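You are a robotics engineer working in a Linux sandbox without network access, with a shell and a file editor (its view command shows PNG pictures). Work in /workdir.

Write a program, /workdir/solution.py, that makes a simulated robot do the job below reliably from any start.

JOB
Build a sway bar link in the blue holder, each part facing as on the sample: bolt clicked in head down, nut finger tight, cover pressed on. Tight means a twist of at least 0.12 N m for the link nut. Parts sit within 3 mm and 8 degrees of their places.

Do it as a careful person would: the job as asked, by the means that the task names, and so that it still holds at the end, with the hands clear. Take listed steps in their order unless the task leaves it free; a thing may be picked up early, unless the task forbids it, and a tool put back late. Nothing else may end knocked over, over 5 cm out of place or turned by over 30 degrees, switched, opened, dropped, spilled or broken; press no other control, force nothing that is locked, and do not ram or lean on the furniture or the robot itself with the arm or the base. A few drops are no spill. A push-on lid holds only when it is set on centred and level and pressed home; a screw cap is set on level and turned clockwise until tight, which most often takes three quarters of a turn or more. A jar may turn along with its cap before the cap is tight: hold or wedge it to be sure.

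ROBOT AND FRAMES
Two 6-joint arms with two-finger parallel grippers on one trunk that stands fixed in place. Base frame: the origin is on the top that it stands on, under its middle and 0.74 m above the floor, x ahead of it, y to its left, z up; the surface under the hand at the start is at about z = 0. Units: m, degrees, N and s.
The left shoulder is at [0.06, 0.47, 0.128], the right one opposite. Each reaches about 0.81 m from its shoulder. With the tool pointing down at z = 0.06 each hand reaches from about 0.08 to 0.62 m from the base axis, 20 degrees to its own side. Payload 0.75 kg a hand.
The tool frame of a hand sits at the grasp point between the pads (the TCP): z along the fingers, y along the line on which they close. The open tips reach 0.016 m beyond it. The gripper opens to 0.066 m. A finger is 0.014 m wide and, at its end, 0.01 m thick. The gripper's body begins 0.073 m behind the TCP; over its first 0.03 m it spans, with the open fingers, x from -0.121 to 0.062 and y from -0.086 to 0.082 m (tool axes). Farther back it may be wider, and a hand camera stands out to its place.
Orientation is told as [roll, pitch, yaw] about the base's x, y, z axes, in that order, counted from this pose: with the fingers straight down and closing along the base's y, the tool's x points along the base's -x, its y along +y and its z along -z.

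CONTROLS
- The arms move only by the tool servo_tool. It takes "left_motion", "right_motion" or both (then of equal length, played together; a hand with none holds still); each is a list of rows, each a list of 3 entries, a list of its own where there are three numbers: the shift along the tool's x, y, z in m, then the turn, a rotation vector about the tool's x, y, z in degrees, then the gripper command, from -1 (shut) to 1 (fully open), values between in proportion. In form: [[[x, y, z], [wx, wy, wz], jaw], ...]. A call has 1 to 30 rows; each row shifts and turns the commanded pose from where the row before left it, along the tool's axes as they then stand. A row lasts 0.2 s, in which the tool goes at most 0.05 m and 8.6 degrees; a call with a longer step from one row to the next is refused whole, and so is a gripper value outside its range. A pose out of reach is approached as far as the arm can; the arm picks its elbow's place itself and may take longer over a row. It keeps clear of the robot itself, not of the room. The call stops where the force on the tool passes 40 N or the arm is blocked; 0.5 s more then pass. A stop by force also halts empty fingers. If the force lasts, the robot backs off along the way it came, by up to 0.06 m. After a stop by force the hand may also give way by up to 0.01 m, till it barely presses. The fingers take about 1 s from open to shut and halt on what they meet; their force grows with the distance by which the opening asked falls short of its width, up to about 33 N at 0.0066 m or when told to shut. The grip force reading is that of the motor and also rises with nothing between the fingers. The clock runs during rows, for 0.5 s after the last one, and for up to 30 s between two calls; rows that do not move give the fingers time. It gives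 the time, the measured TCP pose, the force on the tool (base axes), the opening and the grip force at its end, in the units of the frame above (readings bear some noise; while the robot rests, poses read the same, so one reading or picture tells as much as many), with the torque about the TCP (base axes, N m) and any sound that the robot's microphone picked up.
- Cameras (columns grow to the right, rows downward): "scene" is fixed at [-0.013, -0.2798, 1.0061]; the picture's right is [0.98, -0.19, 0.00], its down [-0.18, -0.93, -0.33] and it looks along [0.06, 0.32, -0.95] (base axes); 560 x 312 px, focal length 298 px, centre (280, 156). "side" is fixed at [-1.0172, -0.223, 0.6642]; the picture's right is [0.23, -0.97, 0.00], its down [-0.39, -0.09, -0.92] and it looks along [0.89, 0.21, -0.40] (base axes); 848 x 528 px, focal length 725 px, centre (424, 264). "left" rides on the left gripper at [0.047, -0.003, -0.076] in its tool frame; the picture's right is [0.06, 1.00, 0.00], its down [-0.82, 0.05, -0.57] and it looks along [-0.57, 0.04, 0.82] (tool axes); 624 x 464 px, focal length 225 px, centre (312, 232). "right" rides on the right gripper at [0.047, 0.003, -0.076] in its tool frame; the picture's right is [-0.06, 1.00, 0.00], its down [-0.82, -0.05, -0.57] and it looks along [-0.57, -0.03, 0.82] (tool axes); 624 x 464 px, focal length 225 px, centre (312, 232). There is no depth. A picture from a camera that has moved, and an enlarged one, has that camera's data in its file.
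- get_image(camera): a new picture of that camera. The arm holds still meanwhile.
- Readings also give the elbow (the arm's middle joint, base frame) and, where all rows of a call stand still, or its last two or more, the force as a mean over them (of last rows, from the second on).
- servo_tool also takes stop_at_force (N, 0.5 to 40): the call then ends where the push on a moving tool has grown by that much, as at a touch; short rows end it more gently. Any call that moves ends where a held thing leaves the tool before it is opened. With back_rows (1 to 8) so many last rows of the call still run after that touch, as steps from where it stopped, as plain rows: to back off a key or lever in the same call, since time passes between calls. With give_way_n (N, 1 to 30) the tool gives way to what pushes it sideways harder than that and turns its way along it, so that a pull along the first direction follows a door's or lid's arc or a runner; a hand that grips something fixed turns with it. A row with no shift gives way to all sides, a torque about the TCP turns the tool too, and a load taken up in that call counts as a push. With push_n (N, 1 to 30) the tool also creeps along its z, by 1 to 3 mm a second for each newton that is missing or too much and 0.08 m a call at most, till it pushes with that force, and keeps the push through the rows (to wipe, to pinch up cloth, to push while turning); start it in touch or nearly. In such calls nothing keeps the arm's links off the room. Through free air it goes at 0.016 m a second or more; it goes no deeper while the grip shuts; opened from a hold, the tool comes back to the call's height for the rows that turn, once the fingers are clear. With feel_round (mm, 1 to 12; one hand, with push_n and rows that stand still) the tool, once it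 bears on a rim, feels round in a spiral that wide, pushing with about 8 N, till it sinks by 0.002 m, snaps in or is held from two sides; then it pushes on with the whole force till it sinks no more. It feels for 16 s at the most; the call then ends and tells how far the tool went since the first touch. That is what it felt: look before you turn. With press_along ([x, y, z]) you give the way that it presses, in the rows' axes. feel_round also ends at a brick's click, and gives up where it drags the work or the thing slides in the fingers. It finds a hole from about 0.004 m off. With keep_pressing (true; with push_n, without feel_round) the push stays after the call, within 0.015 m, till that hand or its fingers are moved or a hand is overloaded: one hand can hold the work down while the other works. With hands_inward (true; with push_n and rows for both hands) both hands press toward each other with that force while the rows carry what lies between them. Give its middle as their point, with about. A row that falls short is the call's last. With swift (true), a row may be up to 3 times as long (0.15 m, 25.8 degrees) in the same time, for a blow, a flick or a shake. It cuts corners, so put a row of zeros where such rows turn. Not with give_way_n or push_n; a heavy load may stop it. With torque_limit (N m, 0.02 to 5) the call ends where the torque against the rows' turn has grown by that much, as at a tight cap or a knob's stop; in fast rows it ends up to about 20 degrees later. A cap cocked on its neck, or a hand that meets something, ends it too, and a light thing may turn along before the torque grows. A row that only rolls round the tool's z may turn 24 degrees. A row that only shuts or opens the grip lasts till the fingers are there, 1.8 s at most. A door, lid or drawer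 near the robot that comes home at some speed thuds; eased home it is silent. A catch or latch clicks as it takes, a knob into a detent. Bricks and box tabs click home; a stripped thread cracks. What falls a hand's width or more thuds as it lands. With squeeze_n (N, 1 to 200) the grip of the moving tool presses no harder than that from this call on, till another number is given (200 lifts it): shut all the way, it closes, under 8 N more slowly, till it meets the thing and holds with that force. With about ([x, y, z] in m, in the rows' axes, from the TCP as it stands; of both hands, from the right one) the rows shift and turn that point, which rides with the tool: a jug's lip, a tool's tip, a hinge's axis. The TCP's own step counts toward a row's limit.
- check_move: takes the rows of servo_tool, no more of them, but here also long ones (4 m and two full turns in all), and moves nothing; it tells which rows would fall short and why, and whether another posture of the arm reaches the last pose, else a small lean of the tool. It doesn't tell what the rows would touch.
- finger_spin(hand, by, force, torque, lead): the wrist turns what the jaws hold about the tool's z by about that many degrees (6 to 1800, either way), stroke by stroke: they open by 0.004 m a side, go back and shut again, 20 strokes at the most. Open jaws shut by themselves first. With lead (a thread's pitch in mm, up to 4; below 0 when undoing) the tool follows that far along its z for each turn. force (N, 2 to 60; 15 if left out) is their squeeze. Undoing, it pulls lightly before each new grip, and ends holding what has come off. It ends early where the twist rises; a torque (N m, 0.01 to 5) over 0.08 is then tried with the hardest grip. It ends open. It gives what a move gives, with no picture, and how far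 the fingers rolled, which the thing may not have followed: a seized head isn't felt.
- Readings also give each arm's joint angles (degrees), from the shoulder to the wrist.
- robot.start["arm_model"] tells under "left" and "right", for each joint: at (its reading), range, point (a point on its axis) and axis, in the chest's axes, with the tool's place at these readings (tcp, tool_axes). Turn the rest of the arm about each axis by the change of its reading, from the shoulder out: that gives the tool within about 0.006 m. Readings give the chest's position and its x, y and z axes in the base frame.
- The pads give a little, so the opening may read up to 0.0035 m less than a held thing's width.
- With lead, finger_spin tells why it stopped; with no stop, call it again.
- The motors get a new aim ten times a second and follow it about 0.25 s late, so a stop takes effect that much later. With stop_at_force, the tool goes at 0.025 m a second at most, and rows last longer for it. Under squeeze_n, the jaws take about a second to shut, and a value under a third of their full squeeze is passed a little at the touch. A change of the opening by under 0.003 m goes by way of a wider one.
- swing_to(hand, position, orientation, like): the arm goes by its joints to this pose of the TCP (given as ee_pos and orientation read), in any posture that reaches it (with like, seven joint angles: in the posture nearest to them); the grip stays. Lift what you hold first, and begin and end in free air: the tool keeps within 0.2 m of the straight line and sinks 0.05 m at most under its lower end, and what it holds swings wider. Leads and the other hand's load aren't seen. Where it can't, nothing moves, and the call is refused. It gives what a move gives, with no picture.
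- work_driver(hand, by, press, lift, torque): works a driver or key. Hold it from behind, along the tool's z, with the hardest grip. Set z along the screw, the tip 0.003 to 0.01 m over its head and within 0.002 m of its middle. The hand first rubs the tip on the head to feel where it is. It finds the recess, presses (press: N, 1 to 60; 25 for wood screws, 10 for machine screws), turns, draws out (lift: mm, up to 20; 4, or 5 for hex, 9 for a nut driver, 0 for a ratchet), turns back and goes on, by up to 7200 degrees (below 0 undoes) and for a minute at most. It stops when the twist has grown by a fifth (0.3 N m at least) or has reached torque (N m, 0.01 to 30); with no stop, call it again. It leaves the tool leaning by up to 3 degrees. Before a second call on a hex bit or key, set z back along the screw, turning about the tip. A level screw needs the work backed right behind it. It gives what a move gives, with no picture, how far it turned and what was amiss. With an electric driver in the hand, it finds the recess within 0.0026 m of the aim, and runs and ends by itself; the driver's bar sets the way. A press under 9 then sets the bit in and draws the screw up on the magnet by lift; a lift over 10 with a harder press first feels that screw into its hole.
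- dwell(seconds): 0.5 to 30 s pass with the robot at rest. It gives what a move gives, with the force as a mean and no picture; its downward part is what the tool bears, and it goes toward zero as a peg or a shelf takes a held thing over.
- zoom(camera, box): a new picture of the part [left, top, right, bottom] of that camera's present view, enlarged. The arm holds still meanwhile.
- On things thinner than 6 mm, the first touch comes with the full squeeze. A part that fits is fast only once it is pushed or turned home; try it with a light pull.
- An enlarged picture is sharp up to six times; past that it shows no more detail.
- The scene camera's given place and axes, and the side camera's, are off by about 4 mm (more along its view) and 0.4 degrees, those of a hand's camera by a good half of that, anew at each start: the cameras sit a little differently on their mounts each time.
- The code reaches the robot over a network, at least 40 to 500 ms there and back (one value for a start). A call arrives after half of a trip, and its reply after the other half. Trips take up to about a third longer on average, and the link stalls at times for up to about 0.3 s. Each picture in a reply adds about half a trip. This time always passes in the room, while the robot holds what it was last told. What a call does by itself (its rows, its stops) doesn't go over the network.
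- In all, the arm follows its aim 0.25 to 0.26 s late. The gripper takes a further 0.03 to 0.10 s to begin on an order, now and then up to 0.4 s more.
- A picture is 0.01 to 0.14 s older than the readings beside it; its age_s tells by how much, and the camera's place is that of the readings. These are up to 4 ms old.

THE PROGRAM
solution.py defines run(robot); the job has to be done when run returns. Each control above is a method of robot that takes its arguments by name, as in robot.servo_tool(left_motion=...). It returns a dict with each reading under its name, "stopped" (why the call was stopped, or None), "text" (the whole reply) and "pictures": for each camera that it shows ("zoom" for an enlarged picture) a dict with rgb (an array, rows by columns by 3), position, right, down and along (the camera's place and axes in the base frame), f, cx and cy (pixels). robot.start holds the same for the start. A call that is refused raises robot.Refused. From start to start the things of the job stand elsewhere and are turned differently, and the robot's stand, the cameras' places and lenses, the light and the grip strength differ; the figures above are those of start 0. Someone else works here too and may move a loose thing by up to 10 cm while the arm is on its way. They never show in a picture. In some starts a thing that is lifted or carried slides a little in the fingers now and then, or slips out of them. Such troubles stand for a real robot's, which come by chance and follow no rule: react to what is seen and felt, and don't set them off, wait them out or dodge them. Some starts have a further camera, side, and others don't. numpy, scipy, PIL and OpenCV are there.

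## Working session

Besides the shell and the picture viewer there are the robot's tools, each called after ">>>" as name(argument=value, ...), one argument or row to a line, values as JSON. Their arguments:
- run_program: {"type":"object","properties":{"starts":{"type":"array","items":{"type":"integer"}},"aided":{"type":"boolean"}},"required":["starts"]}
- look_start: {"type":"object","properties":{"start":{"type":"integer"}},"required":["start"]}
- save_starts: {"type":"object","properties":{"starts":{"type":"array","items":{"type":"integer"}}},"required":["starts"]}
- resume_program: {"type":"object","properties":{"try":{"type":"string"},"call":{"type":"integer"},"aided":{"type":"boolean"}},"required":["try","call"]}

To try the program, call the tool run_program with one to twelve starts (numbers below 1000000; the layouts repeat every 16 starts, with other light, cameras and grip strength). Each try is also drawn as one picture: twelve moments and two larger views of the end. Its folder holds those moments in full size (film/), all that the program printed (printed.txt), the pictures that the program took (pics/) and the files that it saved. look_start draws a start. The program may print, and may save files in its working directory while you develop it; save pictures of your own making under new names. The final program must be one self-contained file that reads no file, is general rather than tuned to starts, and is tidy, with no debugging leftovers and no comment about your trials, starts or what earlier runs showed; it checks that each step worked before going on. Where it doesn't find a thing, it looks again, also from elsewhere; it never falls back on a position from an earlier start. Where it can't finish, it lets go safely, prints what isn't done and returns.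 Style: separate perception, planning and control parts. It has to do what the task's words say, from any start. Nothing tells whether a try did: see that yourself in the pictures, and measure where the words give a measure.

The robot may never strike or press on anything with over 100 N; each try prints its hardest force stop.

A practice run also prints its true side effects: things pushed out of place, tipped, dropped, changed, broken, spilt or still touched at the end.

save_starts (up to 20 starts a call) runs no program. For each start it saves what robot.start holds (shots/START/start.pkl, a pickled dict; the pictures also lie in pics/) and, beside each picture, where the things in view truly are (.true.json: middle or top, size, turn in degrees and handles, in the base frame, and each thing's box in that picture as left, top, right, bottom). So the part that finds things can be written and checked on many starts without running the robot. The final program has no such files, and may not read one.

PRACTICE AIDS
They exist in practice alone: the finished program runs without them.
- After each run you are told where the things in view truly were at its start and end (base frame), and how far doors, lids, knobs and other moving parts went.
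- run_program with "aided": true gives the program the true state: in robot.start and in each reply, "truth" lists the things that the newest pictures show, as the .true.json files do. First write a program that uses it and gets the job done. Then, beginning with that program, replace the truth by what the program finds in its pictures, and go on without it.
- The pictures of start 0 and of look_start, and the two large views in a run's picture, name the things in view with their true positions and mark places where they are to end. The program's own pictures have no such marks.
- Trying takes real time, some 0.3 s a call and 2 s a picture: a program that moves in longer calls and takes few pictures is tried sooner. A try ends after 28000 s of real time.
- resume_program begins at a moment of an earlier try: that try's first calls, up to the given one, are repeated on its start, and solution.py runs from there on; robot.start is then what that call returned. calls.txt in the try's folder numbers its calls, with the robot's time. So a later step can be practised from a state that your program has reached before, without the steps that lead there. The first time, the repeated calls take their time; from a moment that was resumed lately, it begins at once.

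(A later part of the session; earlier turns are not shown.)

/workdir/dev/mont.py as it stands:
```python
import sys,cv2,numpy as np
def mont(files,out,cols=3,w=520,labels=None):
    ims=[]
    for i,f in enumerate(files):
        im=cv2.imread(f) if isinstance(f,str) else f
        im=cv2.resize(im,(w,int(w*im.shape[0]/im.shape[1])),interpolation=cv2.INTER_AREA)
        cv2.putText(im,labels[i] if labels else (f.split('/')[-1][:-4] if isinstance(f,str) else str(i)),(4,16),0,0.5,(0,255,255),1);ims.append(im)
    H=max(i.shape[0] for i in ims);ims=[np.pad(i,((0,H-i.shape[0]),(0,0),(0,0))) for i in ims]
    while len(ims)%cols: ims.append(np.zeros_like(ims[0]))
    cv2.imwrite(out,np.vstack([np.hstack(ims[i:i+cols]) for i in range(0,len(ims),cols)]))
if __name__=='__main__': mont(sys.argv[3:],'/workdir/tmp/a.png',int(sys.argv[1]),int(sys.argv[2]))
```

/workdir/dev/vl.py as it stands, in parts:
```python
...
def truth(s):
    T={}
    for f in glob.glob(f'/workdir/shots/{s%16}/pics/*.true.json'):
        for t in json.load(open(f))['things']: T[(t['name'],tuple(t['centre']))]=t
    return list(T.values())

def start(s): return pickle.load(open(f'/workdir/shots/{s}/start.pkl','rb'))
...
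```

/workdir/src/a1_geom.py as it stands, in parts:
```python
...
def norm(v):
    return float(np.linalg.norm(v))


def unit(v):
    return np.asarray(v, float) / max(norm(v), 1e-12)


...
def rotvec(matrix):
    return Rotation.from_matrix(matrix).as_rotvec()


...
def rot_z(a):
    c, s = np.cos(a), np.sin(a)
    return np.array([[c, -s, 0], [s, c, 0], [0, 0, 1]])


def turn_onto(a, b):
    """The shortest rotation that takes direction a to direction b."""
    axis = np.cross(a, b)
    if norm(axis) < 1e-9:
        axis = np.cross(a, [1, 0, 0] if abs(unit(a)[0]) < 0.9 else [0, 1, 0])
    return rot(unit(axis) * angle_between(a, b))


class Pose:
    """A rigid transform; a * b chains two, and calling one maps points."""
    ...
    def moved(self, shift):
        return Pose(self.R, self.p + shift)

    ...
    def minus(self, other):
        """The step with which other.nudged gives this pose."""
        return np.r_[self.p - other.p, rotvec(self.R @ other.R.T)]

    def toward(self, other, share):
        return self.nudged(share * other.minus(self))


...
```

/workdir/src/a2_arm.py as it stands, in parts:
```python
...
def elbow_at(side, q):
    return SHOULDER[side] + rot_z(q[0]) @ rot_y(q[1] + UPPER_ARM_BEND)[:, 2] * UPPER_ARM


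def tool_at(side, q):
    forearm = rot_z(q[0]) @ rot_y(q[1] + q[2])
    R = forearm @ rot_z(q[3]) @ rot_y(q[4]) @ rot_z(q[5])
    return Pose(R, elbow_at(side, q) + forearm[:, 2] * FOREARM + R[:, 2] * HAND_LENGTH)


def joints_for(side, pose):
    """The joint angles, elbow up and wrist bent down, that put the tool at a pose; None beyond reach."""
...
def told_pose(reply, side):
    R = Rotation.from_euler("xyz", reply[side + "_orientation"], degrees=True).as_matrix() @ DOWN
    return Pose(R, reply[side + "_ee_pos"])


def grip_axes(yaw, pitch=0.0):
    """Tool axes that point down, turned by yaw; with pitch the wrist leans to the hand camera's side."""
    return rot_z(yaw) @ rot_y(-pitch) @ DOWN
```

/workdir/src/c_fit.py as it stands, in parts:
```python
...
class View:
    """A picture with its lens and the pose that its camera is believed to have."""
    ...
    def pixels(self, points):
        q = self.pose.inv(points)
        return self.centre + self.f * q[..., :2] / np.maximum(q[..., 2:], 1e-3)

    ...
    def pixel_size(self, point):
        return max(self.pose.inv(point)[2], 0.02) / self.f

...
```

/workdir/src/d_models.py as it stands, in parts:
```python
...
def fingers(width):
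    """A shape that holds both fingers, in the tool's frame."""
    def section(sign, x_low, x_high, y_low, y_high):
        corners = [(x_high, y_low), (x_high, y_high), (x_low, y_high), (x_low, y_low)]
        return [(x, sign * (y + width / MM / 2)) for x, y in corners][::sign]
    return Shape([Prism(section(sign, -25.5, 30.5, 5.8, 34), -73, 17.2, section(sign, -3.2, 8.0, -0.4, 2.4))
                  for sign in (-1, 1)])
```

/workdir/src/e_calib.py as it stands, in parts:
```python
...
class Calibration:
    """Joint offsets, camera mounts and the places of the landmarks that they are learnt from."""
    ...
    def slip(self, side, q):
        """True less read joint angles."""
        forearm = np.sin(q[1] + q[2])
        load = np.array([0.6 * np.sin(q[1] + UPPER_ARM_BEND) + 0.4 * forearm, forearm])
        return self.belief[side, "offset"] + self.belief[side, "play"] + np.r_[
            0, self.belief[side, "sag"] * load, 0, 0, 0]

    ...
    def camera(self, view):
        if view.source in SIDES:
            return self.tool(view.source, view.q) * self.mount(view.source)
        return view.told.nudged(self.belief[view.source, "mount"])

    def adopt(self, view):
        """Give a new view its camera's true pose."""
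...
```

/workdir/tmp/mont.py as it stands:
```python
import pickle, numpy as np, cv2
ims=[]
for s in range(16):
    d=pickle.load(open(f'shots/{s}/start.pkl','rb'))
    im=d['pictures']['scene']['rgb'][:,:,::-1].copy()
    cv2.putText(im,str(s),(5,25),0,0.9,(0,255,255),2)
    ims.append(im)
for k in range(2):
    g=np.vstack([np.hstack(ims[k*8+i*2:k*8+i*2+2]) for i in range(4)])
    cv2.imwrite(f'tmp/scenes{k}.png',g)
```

View /workdir/tmp/a.png

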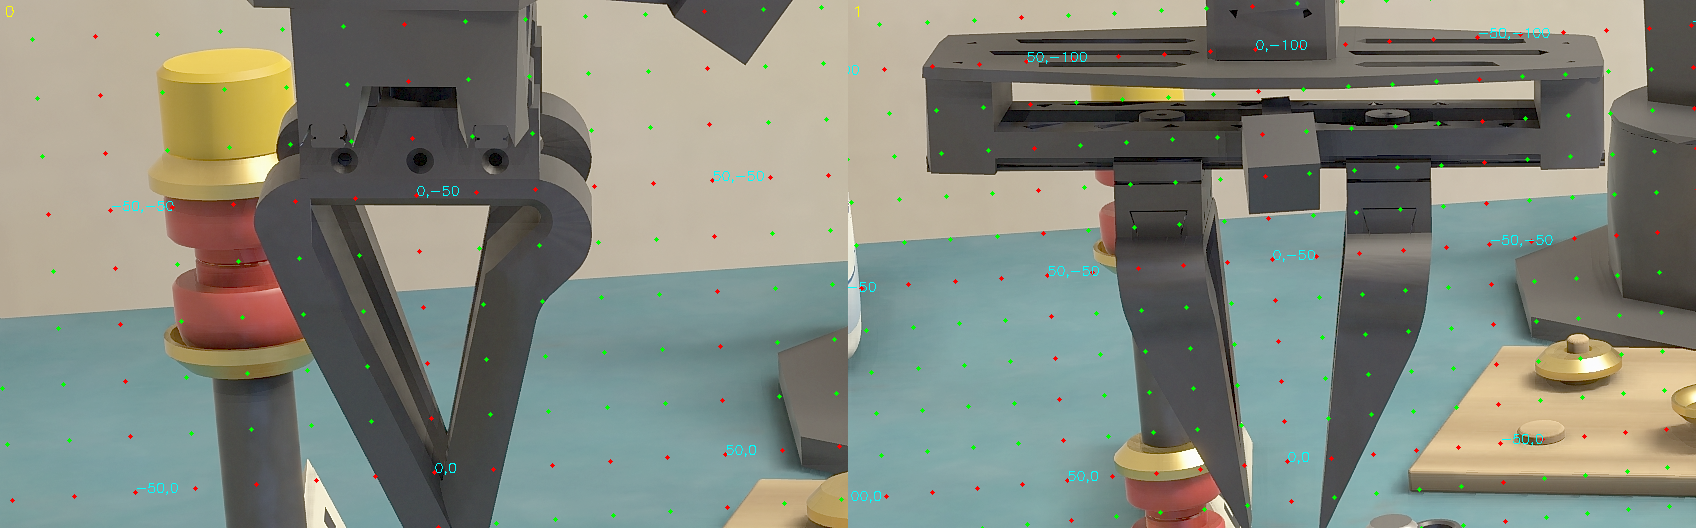

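```bash
cd /workdir/src; cat > h_space.py <<'E'


# ======================================================================
# Planning: free space, and routes through it
# ======================================================================

class Block:
    """A box, or with two half sizes (radius, half length) a cylinder, that is kept clear of by a berth."""

    def __init__(self, pose, half, berth=0.0, name=""):
        self.pose, self.half, self.berth, self.name = pose, np.array(half, float), berth, name
        self.reach = norm(self.half) + berth

    def distance(self, points):
        q = np.abs((points - self.pose.p) @ self.pose.R)
        if len(self.half) == 2:
            q = np.stack([np.hypot(q[..., 0], q[..., 1]), q[..., 2]], -1)
        q = q - self.half
        return np.linalg.norm(np.maximum(q, 0), axis=-1) + np.minimum(q.max(-1), 0) - self.berth


def column(at, radius, low, high, berth=0.0, name=""):
    return Block(Pose(None, (at[0], at[1], (low + high) / 2)), (radius, (high - low) / 2), berth, name)


ROBOT_BLOCKS = [column((0, 0), 0.021, 0, 0.8, 4 * MM, "pole"), column((0, 0), 0.05, 0, 0.05, 2 * MM, "pole foot"),
                column((0, 0), 0.042, 0, 0.105, 2 * MM, "pole mount")]
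for shoulder in SHOULDER.values():
    ROBOT_BLOCKS += [column(shoulder, 0.062, 0, 0.16, 4 * MM, "turret"),
                     column(shoulder, 0.105, 0, 0.02, 0, "arm foot"),
                     Block(Pose(None, (shoulder[0] - 0.13, shoulder[1], 0.035)), (0.07, 0.05, 0.035), 4 * MM, "arm box")]
TABLE = Block(Pose(None, (0, 0, -0.5)), (2, 2, 0.5), name="table")


def finger_balls():
    """Balls (x, y, z, radius) that fill a shut gripper's finger on the +y side."""
    balls = []
    for h in (1, 3, 6, 10, 15, 21, 28, 36, 46, 58, 72):
        inner, outer = 0.07 * h, min(2.2 + 0.42 * h, 31)
        r = (outer - inner) / 2
        low, high = max(-3.2 - 0.4 * h, -29) + r, min(8 + 0.3 * h, 29) - r
        balls += [(x, inner + r, 16.7 - h, r) for x in np.linspace(low, high, 3)]
    return np.array(balls) * MM


FINGER_BALLS = finger_balls()
BODY_BALLS = np.array([(x, y, -86, 17) for x in (-8, 8) for y in range(-70, 71, 20)]
                      + [(51, 0, -82, 13), (34, 0, -90, 12), (-96, 0, -102, 26), (-78, 0, -115, 26), (-45, 0, -122, 22)]
                      + [(0, 0, z, 30) for z in (-125, -160, -200)]) * MM


def gripper_balls(width):
    finger = FINGER_BALLS + [0, width / 2, 0, 0]
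    return np.vstack([finger, finger * [1, -1, 1, 1], BODY_BALLS])


def arm_balls(side, q, wrist):
    elbow, share = elbow_at(side, q), np.linspace(0, 1, 8)[:, None]
    links = np.vstack([wrist + share * (elbow - wrist), elbow + 0.6 * share[1::2] * (SHOULDER[side] - elbow)])
    return np.c_[links, np.full(len(links), 0.036)]


class Space:
    """The room that one arm has, with the balls that its hand and what it holds fill."""

    def __init__(self, side, blocks, balls):
        self.side, self.blocks, self.balls = side, blocks, balls

    def gaps(self, tools, joints=None):
        """For each tool pose the least distance to a block."""
        balls = np.array([np.c_[tool(self.balls[:, :3]), self.balls[:, 3]] for tool in tools])
        if joints is not None:
            arms = [arm_balls(self.side, q, tool.p - HAND_LENGTH * tool.axis) for q, tool in zip(joints, tools)]
            balls = np.concatenate([balls, arms], 1)
        centres, radii = balls[..., :3], balls[..., 3]
        least = np.full(len(tools), 0.05)
        for block in self.blocks:
            near = np.linalg.norm(centres - block.pose.p, axis=-1) < block.reach + radii + 0.05
            if near.any():
                np.minimum.at(least, near.nonzero()[0], block.distance(centres[near]) - radii[near])
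        return least

    def gap(self, tools):
        """The least distance along some tool poses; below zero where the arm cannot take one of them."""
        joints = [self.reach(tool) for tool in tools]
        return -1.0 if any(q is None for q in joints) else float(self.gaps(tools, joints).min())

    def reach(self, tool):
        q = joints_for(self.side, tool)
        usable = q is not None and (q > SAFE_LOW).all() and (q < SAFE_HIGH).all()
        return q if usable else None

    def passable(self, a, b, wanted):
        steps = int(stride(a, b) / (8 * MM)) + 2
        joints = np.linspace(a, b, steps)
        return all((self.gaps([tool_at(self.side, q) for q in part], part) >= wanted(part)).all()
                   for part in (joints[::5], joints))

    def route(self, start, goal, berth=20 * MM):
        """Joint waypoints from start to goal that keep the berth, but for as near as the two ends lie."""
        ends = np.array([start, goal])
        end_gaps = self.gaps([tool_at(self.side, q) for q in ends], ends)

        def wanted(joints):
            away = np.array([stride(joints, end) for end in ends])
            return np.minimum(berth, (end_gaps[:, None] - 1.5 * MM + 0.1 * away).min(0))

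        def free(a, b):
            return self.passable(a, b, wanted)

        if free(start, goal):
            return [start, goal]
        path = self.grow_trees(start, goal, free)
        return path and shortened(path, free)

    def grow_trees(self, start, goal, free):
        chance = np.random.default_rng(0)
        trees = [[[start]], [[goal]]]
        for turn in range(500):
            mine, other = trees[turn % 2], trees[1 - turn % 2]
            aim = self.sample(chance, start, goal, min(1.0, 0.3 + turn / 80))
            if aim is None:
                continue
            branch = min(mine, key=lambda path: stride(path[-1], aim))
            share = min(1.0, chance.choice([0.04, 0.1, 0.3]) / max(stride(branch[-1], aim), 1e-9))
            aim = branch[-1] + share * (aim - branch[-1])
            if free(branch[-1], aim):
                mine.append(branch + [aim])
                for far in sorted(other, key=lambda path: stride(path[-1], aim))[:2]:
                    if free(aim, far[-1]):
                        path = mine[-1] + far[::-1]
                        return path[::-1] if turn % 2 else path
        return None

    def sample(self, chance, start, goal, width):
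        """A posture with the tool over the work area, somewhere about the way from start to goal."""
        tool = tool_at(self.side, start + chance.uniform(-0.1, 1.1) * (goal - start))
        point = np.clip(tool.p + width * chance.normal(size=3) * [0.12, 0.12, 0.05] + 0.05 * UP,
                        (-0.15, -0.45, 0.06), (0.36, 0.45, 0.33))
        upright = turn_onto(tool.axis, unit(tool.axis - chance.uniform(0, 2) * UP)) @ tool.R
        return self.reach(Pose(rot_z(width * chance.normal() * 60 * DEG) @ upright, point))


SAFE_LOW = np.maximum(JOINT_LOW + 7 * DEG, np.array([-180, -180, 24, -100, 15, -180]) * DEG)
SAFE_HIGH = JOINT_HIGH - np.array([7, 5, 5, 75, 5, 7]) * DEG
LEVERS = np.array([0.45, 0.45, 0.35, 0.2, 0.2, 0.12])


def stride(a, b):
    """About how far (m) the hand's parts move between two postures."""
    return np.linalg.norm((a - b) * LEVERS, axis=-1)


def shortened(path, free):
    for _ in range(2):
        dense = [path[0]] + [a + share * (b - a) for a, b in zip(path, path[1:]) for share in (0.33, 0.67, 1)]
        path, k = [dense[0]], 0
        while k < len(dense) - 1:
            k = next((j for j in range(len(dense) - 1, k + 1, -1) if free(dense[k], dense[j])), k + 1)
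            path.append(dense[k])
        path.reverse()
    return path
E
cat > k_hand.py <<'E'


# ======================================================================
# Control: one arm
# ======================================================================

FULL_WIDTH = 0.066


class Hand:
    """Moves one arm by true poses, allowing for the lag that friction leaves in its joints."""

    LAG_FORWARD = np.array([0.2, 0.2, 0.1, 0.4, 0.75, 0.4]) * DEG
    LAG_BACKWARD = np.array([-0.2, -2.0, -1.3, -0.4, -0.3, -0.4]) * DEG
    RUN_UP = np.array([0.5, 0.6, 0.6, 0.9, 0.9, 1.5]) * DEG

    def __init__(self, robot, side, calibration):
        self.robot, self.side, self.calibration = robot, side, calibration
        self.jaw = 1.0
        self.note(robot.start)
        self.aim = self.q + (self.LAG_FORWARD + self.LAG_BACKWARD) / 2
        self.lag = np.zeros(6)

    def note(self, reply):
        self.reply = reply
        self.q = joints_for(self.side, told_pose(reply, self.side))
        self.width = float(reply[self.side + "_width"])
        self.force = np.array(reply[self.side + "_force"], float)
        return reply

    @property
    def pose(self):
        return self.calibration.tool(self.side, self.q)

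    @property
    def true_joints(self):
        return self.q + self.calibration.slip(self.side, self.q)

    def read_joints(self, pose):
        return self.calibration.read_joints(self.side, joints_for(self.side, pose))

    def usual_lag(self, way):
        return np.where(way > 0, self.LAG_FORWARD, self.LAG_BACKWARD)

    def send(self, rows, **options):
        return self.note(self.robot.servo_tool(**{self.side + "_motion": rows}, **options))

    def drive(self, aims, step=0.04, rest=0, **options):
        """Take the commanded joints through the aims; returns why the move was stopped, if it was."""
        joints = [self.aim]
        for aim in aims:
            last = joints[-1]
            move = tool_at(self.side, aim).minus(tool_at(self.side, last))
            count = max(stride(last, aim) / step, norm(move[:3]) / step, norm(move[3:]) / (7 * DEG),
                        np.abs(aim - last).max() / (7 * DEG))
            joints += list(np.linspace(last, aim, int(count) + 2)[1:])
        joints += [joints[-1]] * rest
        while len(joints) > 1:
            poses = [tool_at(self.side, q) for q in joints[:31]]
            moves = [a.inv * b for a, b in zip(poses, poses[1:])]
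            reply = self.send([[m.p.tolist(), (rotvec(m.R) / DEG).tolist(), self.jaw] for m in moves], **options)
            if reply["stopped"]:
                self.aim = self.q
                return reply["stopped"]
            joints = joints[len(moves):]
            self.aim = joints[0]
        return None

    def anchor(self):
        """In free air, set the commanded pose to a known one."""
        pose = tool_at(self.side, self.aim)
        angles = Rotation.from_matrix(pose.R @ DOWN).as_euler("xyz", degrees=True)
        self.note(self.robot.swing_to(hand=self.side, position=pose.p.tolist(), orientation=angles.tolist(),
                                      like=[float(a) for a in self.reply[self.side + "_joint angles"]]))

    def follow(self, path, **options):
        """Go along true joint waypoints, without care for the last millimetres."""
        joints = [self.calibration.read_joints(self.side, q) for q in path]
        middle = (self.LAG_FORWARD + self.LAG_BACKWARD) / 2
        aims = [q + middle for q in joints[1:]]
        aims[-1] = joints[-1] + self.usual_lag(joints[-1] - joints[-2])
        return self.drive(aims, **options)

    def open(self, width, rest=2, **options):
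        self.jaw = float(np.clip(2 * width / FULL_WIDTH - 1, -1, 1))
        return self.drive([], rest=rest, **options)

    def line(self, start, goal):
        count = int(norm(goal.p - start.p) / (10 * MM)) + 2
        return [self.read_joints(start.toward(goal, share)) for share in np.linspace(0, 1, count)]

    def slide(self, goal, step=0.015, **options):
        """Go straight to a pose, with each joint's lag as its way of turning calls for."""
        joints = self.line(self.pose, goal)
        way = joints[-1] - joints[0]
        lag = np.where(np.abs(way) > 0.15 * DEG, self.usual_lag(way), self.aim - self.q)
        return self.drive([self.q + lag] + [q + lag for q in joints[1:]], step, **options)

    def settle(self, goal, way=-UP, point=(0, 0, 0), within=0.6 * MM, tries=4):
        """Bring a point of the tool to its place in the goal, set to go on along way. Returns the miss."""
        target = self.read_joints(goal)
        onward = self.read_joints(goal.moved(10 * MM * way)) - target
        signs = np.where(onward > -0.05 * DEG, 1, -1)
        self.lag = self.usual_lag(signs)
        back = target - 0.6 * onward - signs * self.RUN_UP * (np.abs(onward) < 0.5 * DEG) + self.usual_lag(-signs)
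        for _ in range(tries):
            self.drive([back, back], 0.02)
            self.drive([target + self.lag], 0.004, rest=1)
            miss = self.pose(point) - goal(point)
            self.trace.append((miss, target - self.q, self.lag))
            if norm(miss - way * (miss @ way)) < within and abs(miss @ way) < 2.5 * within:
                break
            self.lag = self.lag + 0.8 * (target - self.q)
        return miss
E
cat > f_eyes.py <<'E'


# ======================================================================
# Perception: taking pictures
# ======================================================================

def corners(shape, pose):
    return pose(np.array(np.meshgrid(*zip(shape.low, shape.high))).reshape(3, -1).T)


class Eyes:
    """Takes pictures and gives them their cameras' true poses."""

    def __init__(self, robot, calibration, hands):
        self.robot, self.calibration, self.hands = robot, calibration, hands
        self.lenses = {name: View(picture, name) for name, picture in robot.start["pictures"].items()}

    def lens(self, camera):
        """The camera's whole view as it is placed now, for telling what it would show."""
        view = self.lenses[camera]
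        view.q = self.hands[camera].q if camera in SIDES else None
        view.pose = self.calibration.camera(view)
        return self.masked(view)

    def masked(self, view):
        if view.source in SIDES:
            tool, mask = self.calibration.tool(view.source, view.q), np.zeros(view.blind.shape, np.uint8)
            for finger in fingers(self.hands[view.source].width).solids:
                outline = view.pixels(tool([a + share * (b - a) for a, b in finger.lines[:4] for share in (0.1, 1)]))
                cv2.fillConvexPoly(mask, cv2.convexHull(outline.astype(np.int32)), 1)
            view.blind = cv2.dilate(mask, np.ones((5, 5))) > 0
        return view

    def whole(self, camera):
        picture = self.robot.get_image(camera=camera)["pictures"][camera]
        return self.masked(self.calibration.adopt(View(picture, camera)))

    def enlarged(self, camera, box):
        picture = self.robot.zoom(camera=camera, box=[int(round(x)) for x in box])["pictures"]["zoom"]
        return self.masked(self.calibration.adopt(View(picture, camera)))

    def at(self, camera, points, margin):
        """An enlarged picture that holds the points, with a margin (m) around them."""
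        lens = self.lens(camera)
        uv = np.clip(lens.pixels(points), 0, lens.size)
        extent = np.ptp(uv, axis=0) + 2 * margin / lens.pixel_size(np.mean(points, axis=0))
        half = np.clip((extent / lens.size).max(), 1 / 6, 1) * lens.size / 2
        middle = np.clip((uv.min(0) + uv.max(0)) / 2, half, lens.size - half)
        return self.enlarged(camera, np.r_[middle - half, middle + half])

    def mosaic(self, camera, points, detail):
        """Enlarged pictures of a fixed camera, joined to one that holds the points at so many m a pixel."""
        lens = self.lens(camera)
        gain = float(np.clip(lens.pixel_size(np.mean(points, axis=0)) / detail, 1, 6))
        uv = np.clip(lens.pixels(points), 0, lens.size)
        low, high, tile = np.floor(uv.min(0)), np.ceil(uv.max(0)), np.round(lens.size / gain)
        wanted = np.zeros(lens.size[::-1], np.uint8)
        cv2.fillConvexPoly(wanted, cv2.convexHull(uv.astype(np.int32)), 1)
        canvas = np.zeros((*np.round((high - low) * gain).astype(int)[::-1], 3), np.uint8)
        filled, centre = np.zeros(canvas.shape[:2], bool), (lens.centre - low) * gain
        for top in np.arange(low[1], high[1] - 2, tile[1] - 1):
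            used = np.flatnonzero(wanted[int(top):int(top + tile[1])].any(0))
            for left in np.arange(used[0], used[-1] - 2, tile[0] - 1):
                corner = np.minimum((left, top), lens.size - tile)
                view = self.enlarged(camera, np.r_[corner, corner + tile])
                scale = lens.f * gain / view.f
                warp = np.c_[np.eye(2) * scale, centre - 0.5 - scale * (view.centre - 0.5)]
                covered = cv2.warpAffine(np.ones(view.blind.shape, np.float32), warp, canvas.shape[1::-1]) > 0.99
                canvas[covered] = cv2.warpAffine(view.rgb, warp, canvas.shape[1::-1])[covered]
                filled |= covered
        told = lens.told
        view = View(dict(rgb=canvas, f=lens.f * gain, cx=centre[0], cy=centre[1], position=told.p,
                         right=told.R[:, 0], down=told.R[:, 1], along=told.R[:, 2]), camera)
        view.blind = ~filled
        return self.calibration.adopt(view)
E
cd ../dev; cat > xlib.py <<'E'


import time,pickle,os,sys,traceback
np.set_printoptions(precision=2,suppress=True,linewidth=200)
class Log:
    def __init__(s,robot): s.r=robot;s.L=[];s.start=robot.start;s.Refused=robot.Refused;s.n=0;s.tag=None;s.truth=robot.start.get('truth')
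    def __getattr__(s,n):
        def f(**k):
            t=time.time();s.n+=1
            try: r=getattr(s.r,n)(**k)
            except s.Refused as e: note('REFUSED',n,e);raise
            e={kk:v for kk,v in r.items() if kk!='pictures'}
            e['cams']={c:{kk:v for kk,v in p.items() if kk!='rgb'} for c,p in r.get('pictures',{}).items()}
            for c,p in r.get('pictures',{}).items(): cv2.imwrite('im_%04d.png'%s.n,p['rgb'][:,:,::-1])
            if r.get('truth'): s.truth=r['truth']
            s.L.append(dict(n=s.n,fn=n,args=k,r=e,wall=time.time()-t,t0=t,tag=s.tag))
            return r
        return f
    def save(s): pickle.dump(s.L,open('log.pkl','wb'))
LOG=None
def note(*a):
    with open('notes.txt','a') as f: print('[%d]'%(LOG.n if LOG else 0),*a,file=f)
def run(robot):
    global LOG
    LOG=L=Log(robot)
    try: main(L)
    except Exception: note(traceback.format_exc());print(traceback.format_exc()[-700:])
    finally: L.save()
E
cat > mk.sh <<'E'
#!/bin/bash
cd /workdir/dev; (echo "import os;os.environ['OPENBLAS_NUM_THREADS']='1'"; cat ../src/*.py xlib.py $@) > ../solution.py; python3 -m pyflakes ../solution.py 2>/dev/null | grep -v 'imported but' ; python3 -c "import ast;ast.parse(open('../solution.py').read())"
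E
cat > x3.py <<'E'
WORK=np.array([(x,y,z) for x in (-0.15,0.40) for y in (-0.42,0.42) for z in (0,0.05)])
def main(robot):
    cal=Calibration(robot.start);hands={s:Hand(robot,s,cal) for s in SIDES};eyes=Eyes(robot,cal,hands)
    for s,h in hands.items():
        p=h.pose;sg=1 if s=='left' else -1
        h.drive([h.read_joints(Pose(p.R,(p.p[0],p.p[1],max(p.p[2],0.27))))]);
        q=h.read_joints(Pose(grip_axes(0),(0.27,0.47*sg,0.27 if sg>0 else 0.3)));h.drive([q]);h.anchor()
        note(s,h.aim/DEG,h.q/DEG,h.reply['text'])
    v=eyes.mosaic('scene',WORK,0.75*MM)
    cv2.imwrite('mosaic.png',v.rgb[:,:,::-1]);pickle.dump(dict(f=v.f,cx=v.centre[0],cy=v.centre[1],position=v.told.p,right=v.told.R[:,0],down=v.told.R[:,1],along=v.told.R[:,2]),open('mosaic.pkl','wb'))
    print(list(robot.start['pictures']),robot.n)
E
./mk.sh x3.py; python3 - <<'E'
from vl import *
for s in range(16):
    d=start(s);print(s,d['left_ee_pos'],d['right_ee_pos'],d['left_orientation'],[(t['name'][:6],t['centre'][:2]) for t in truth(s) if t['name'] in('washer fluid jug','sample link') or 'tube' in t['name']])
E
```

```text
0 [0.2903, 0.0032, 0.2169] [0.3057, -0.2866, 0.342] [0.8, 0.3, -0.1] [('sample', [0.29, -0.14]), ('washer', [0.49, -0.52])]
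1 [0.2742, 0.2251, 0.3196] [0.3445, -0.0819, 0.2174] [0.4, 0.3, 0.0] []
2 [0.3297, 0.2581, 0.2201] [0.3511, -0.0448, 0.2176] [0.4, 0.4, 0.0] [('sample', [0.34, -0.04]), ('grease', [0.54, 0.41])]
3 [0.3074, 0.1766, 0.2904] [0.3417, -0.0916, 0.2184] [0.5, 0.3, 0.0] []
4 [0.3274, 0.1361, 0.2192] [0.3311, -0.126, 0.2506] [0.5, 0.4, 0.0] []
5 [0.29, 0.0042, 0.2169] [0.3633, -0.3795, 0.3106] [0.7, 0.3, -0.1] [('sample', [0.34, -0.14]), ('washer', [0.54, -0.52])]
6 [0.3195, 0.2708, 0.2961] [0.29, -0.0023, 0.2171] [0.4, 0.4, 0.0] [('sample', [0.34, -0.04])]
7 [0.3521, 0.0418, 0.2166] [0.3454, -0.2368, 0.2529] [0.8, 0.5, -0.1] [('sample', [0.29, -0.14]), ('grease', [0.49, 0.31])]
8 [0.2738, 0.317, 0.3116] [0.396, -0.4695, 0.2052] [0.3, 0.3, 0.0] [('washer', [0.54, -0.42]), ('grease', [0.54, 0.41])]
9 [0.3747, 0.1873, 0.2187] [0.3319, -0.1245, 0.2195] [0.5, 0.5, -0.1] [('sample', [0.34, -0.14]), ('grease', [0.54, 0.31])]
10 [0.3419, 0.3198, 0.2432] [0.3506, -0.0539, 0.2397] [0.4, 0.5, -0.1] [('sample', [0.34, -0.04]), ('grease', [0.54, 0.41])]
11 [0.3309, 0.1265, 0.25] [0.3045, -0.1805, 0.2592] [0.6, 0.4, -0.1] [('sample', [0.34, -0.14]), ('grease', [0.54, 0.31])]
12 [0.3516, 0.2272, 0.2196] [0.2739, -0.0955, 0.2695] [0.3, 0.4, -0.1] [('sample', [0.34, -0.04]), ('grease', [0.54, 0.41])]
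13 [0.3528, 0.0361, 0.2179] [0.3145, -0.2762, 0.3334] [0.6, 0.4, -0.1] [('sample', [0.34, -0.14]), ('grease', [0.54, 0.31])]
14 [0.302, 0.1854, 0.2733] [0.333, -0.1205, 0.2182] [0.4, 0.3, -0.1] [('sample', [0.34, -0.09])]
15 [0.3815, 0.4042, 0.3052] [0.2897, -0.0143, 0.2176] [0.1, 0.6, -0.1] [('sample', [0.34, -0.04]), ('grease', [0.54, 0.41])]
```

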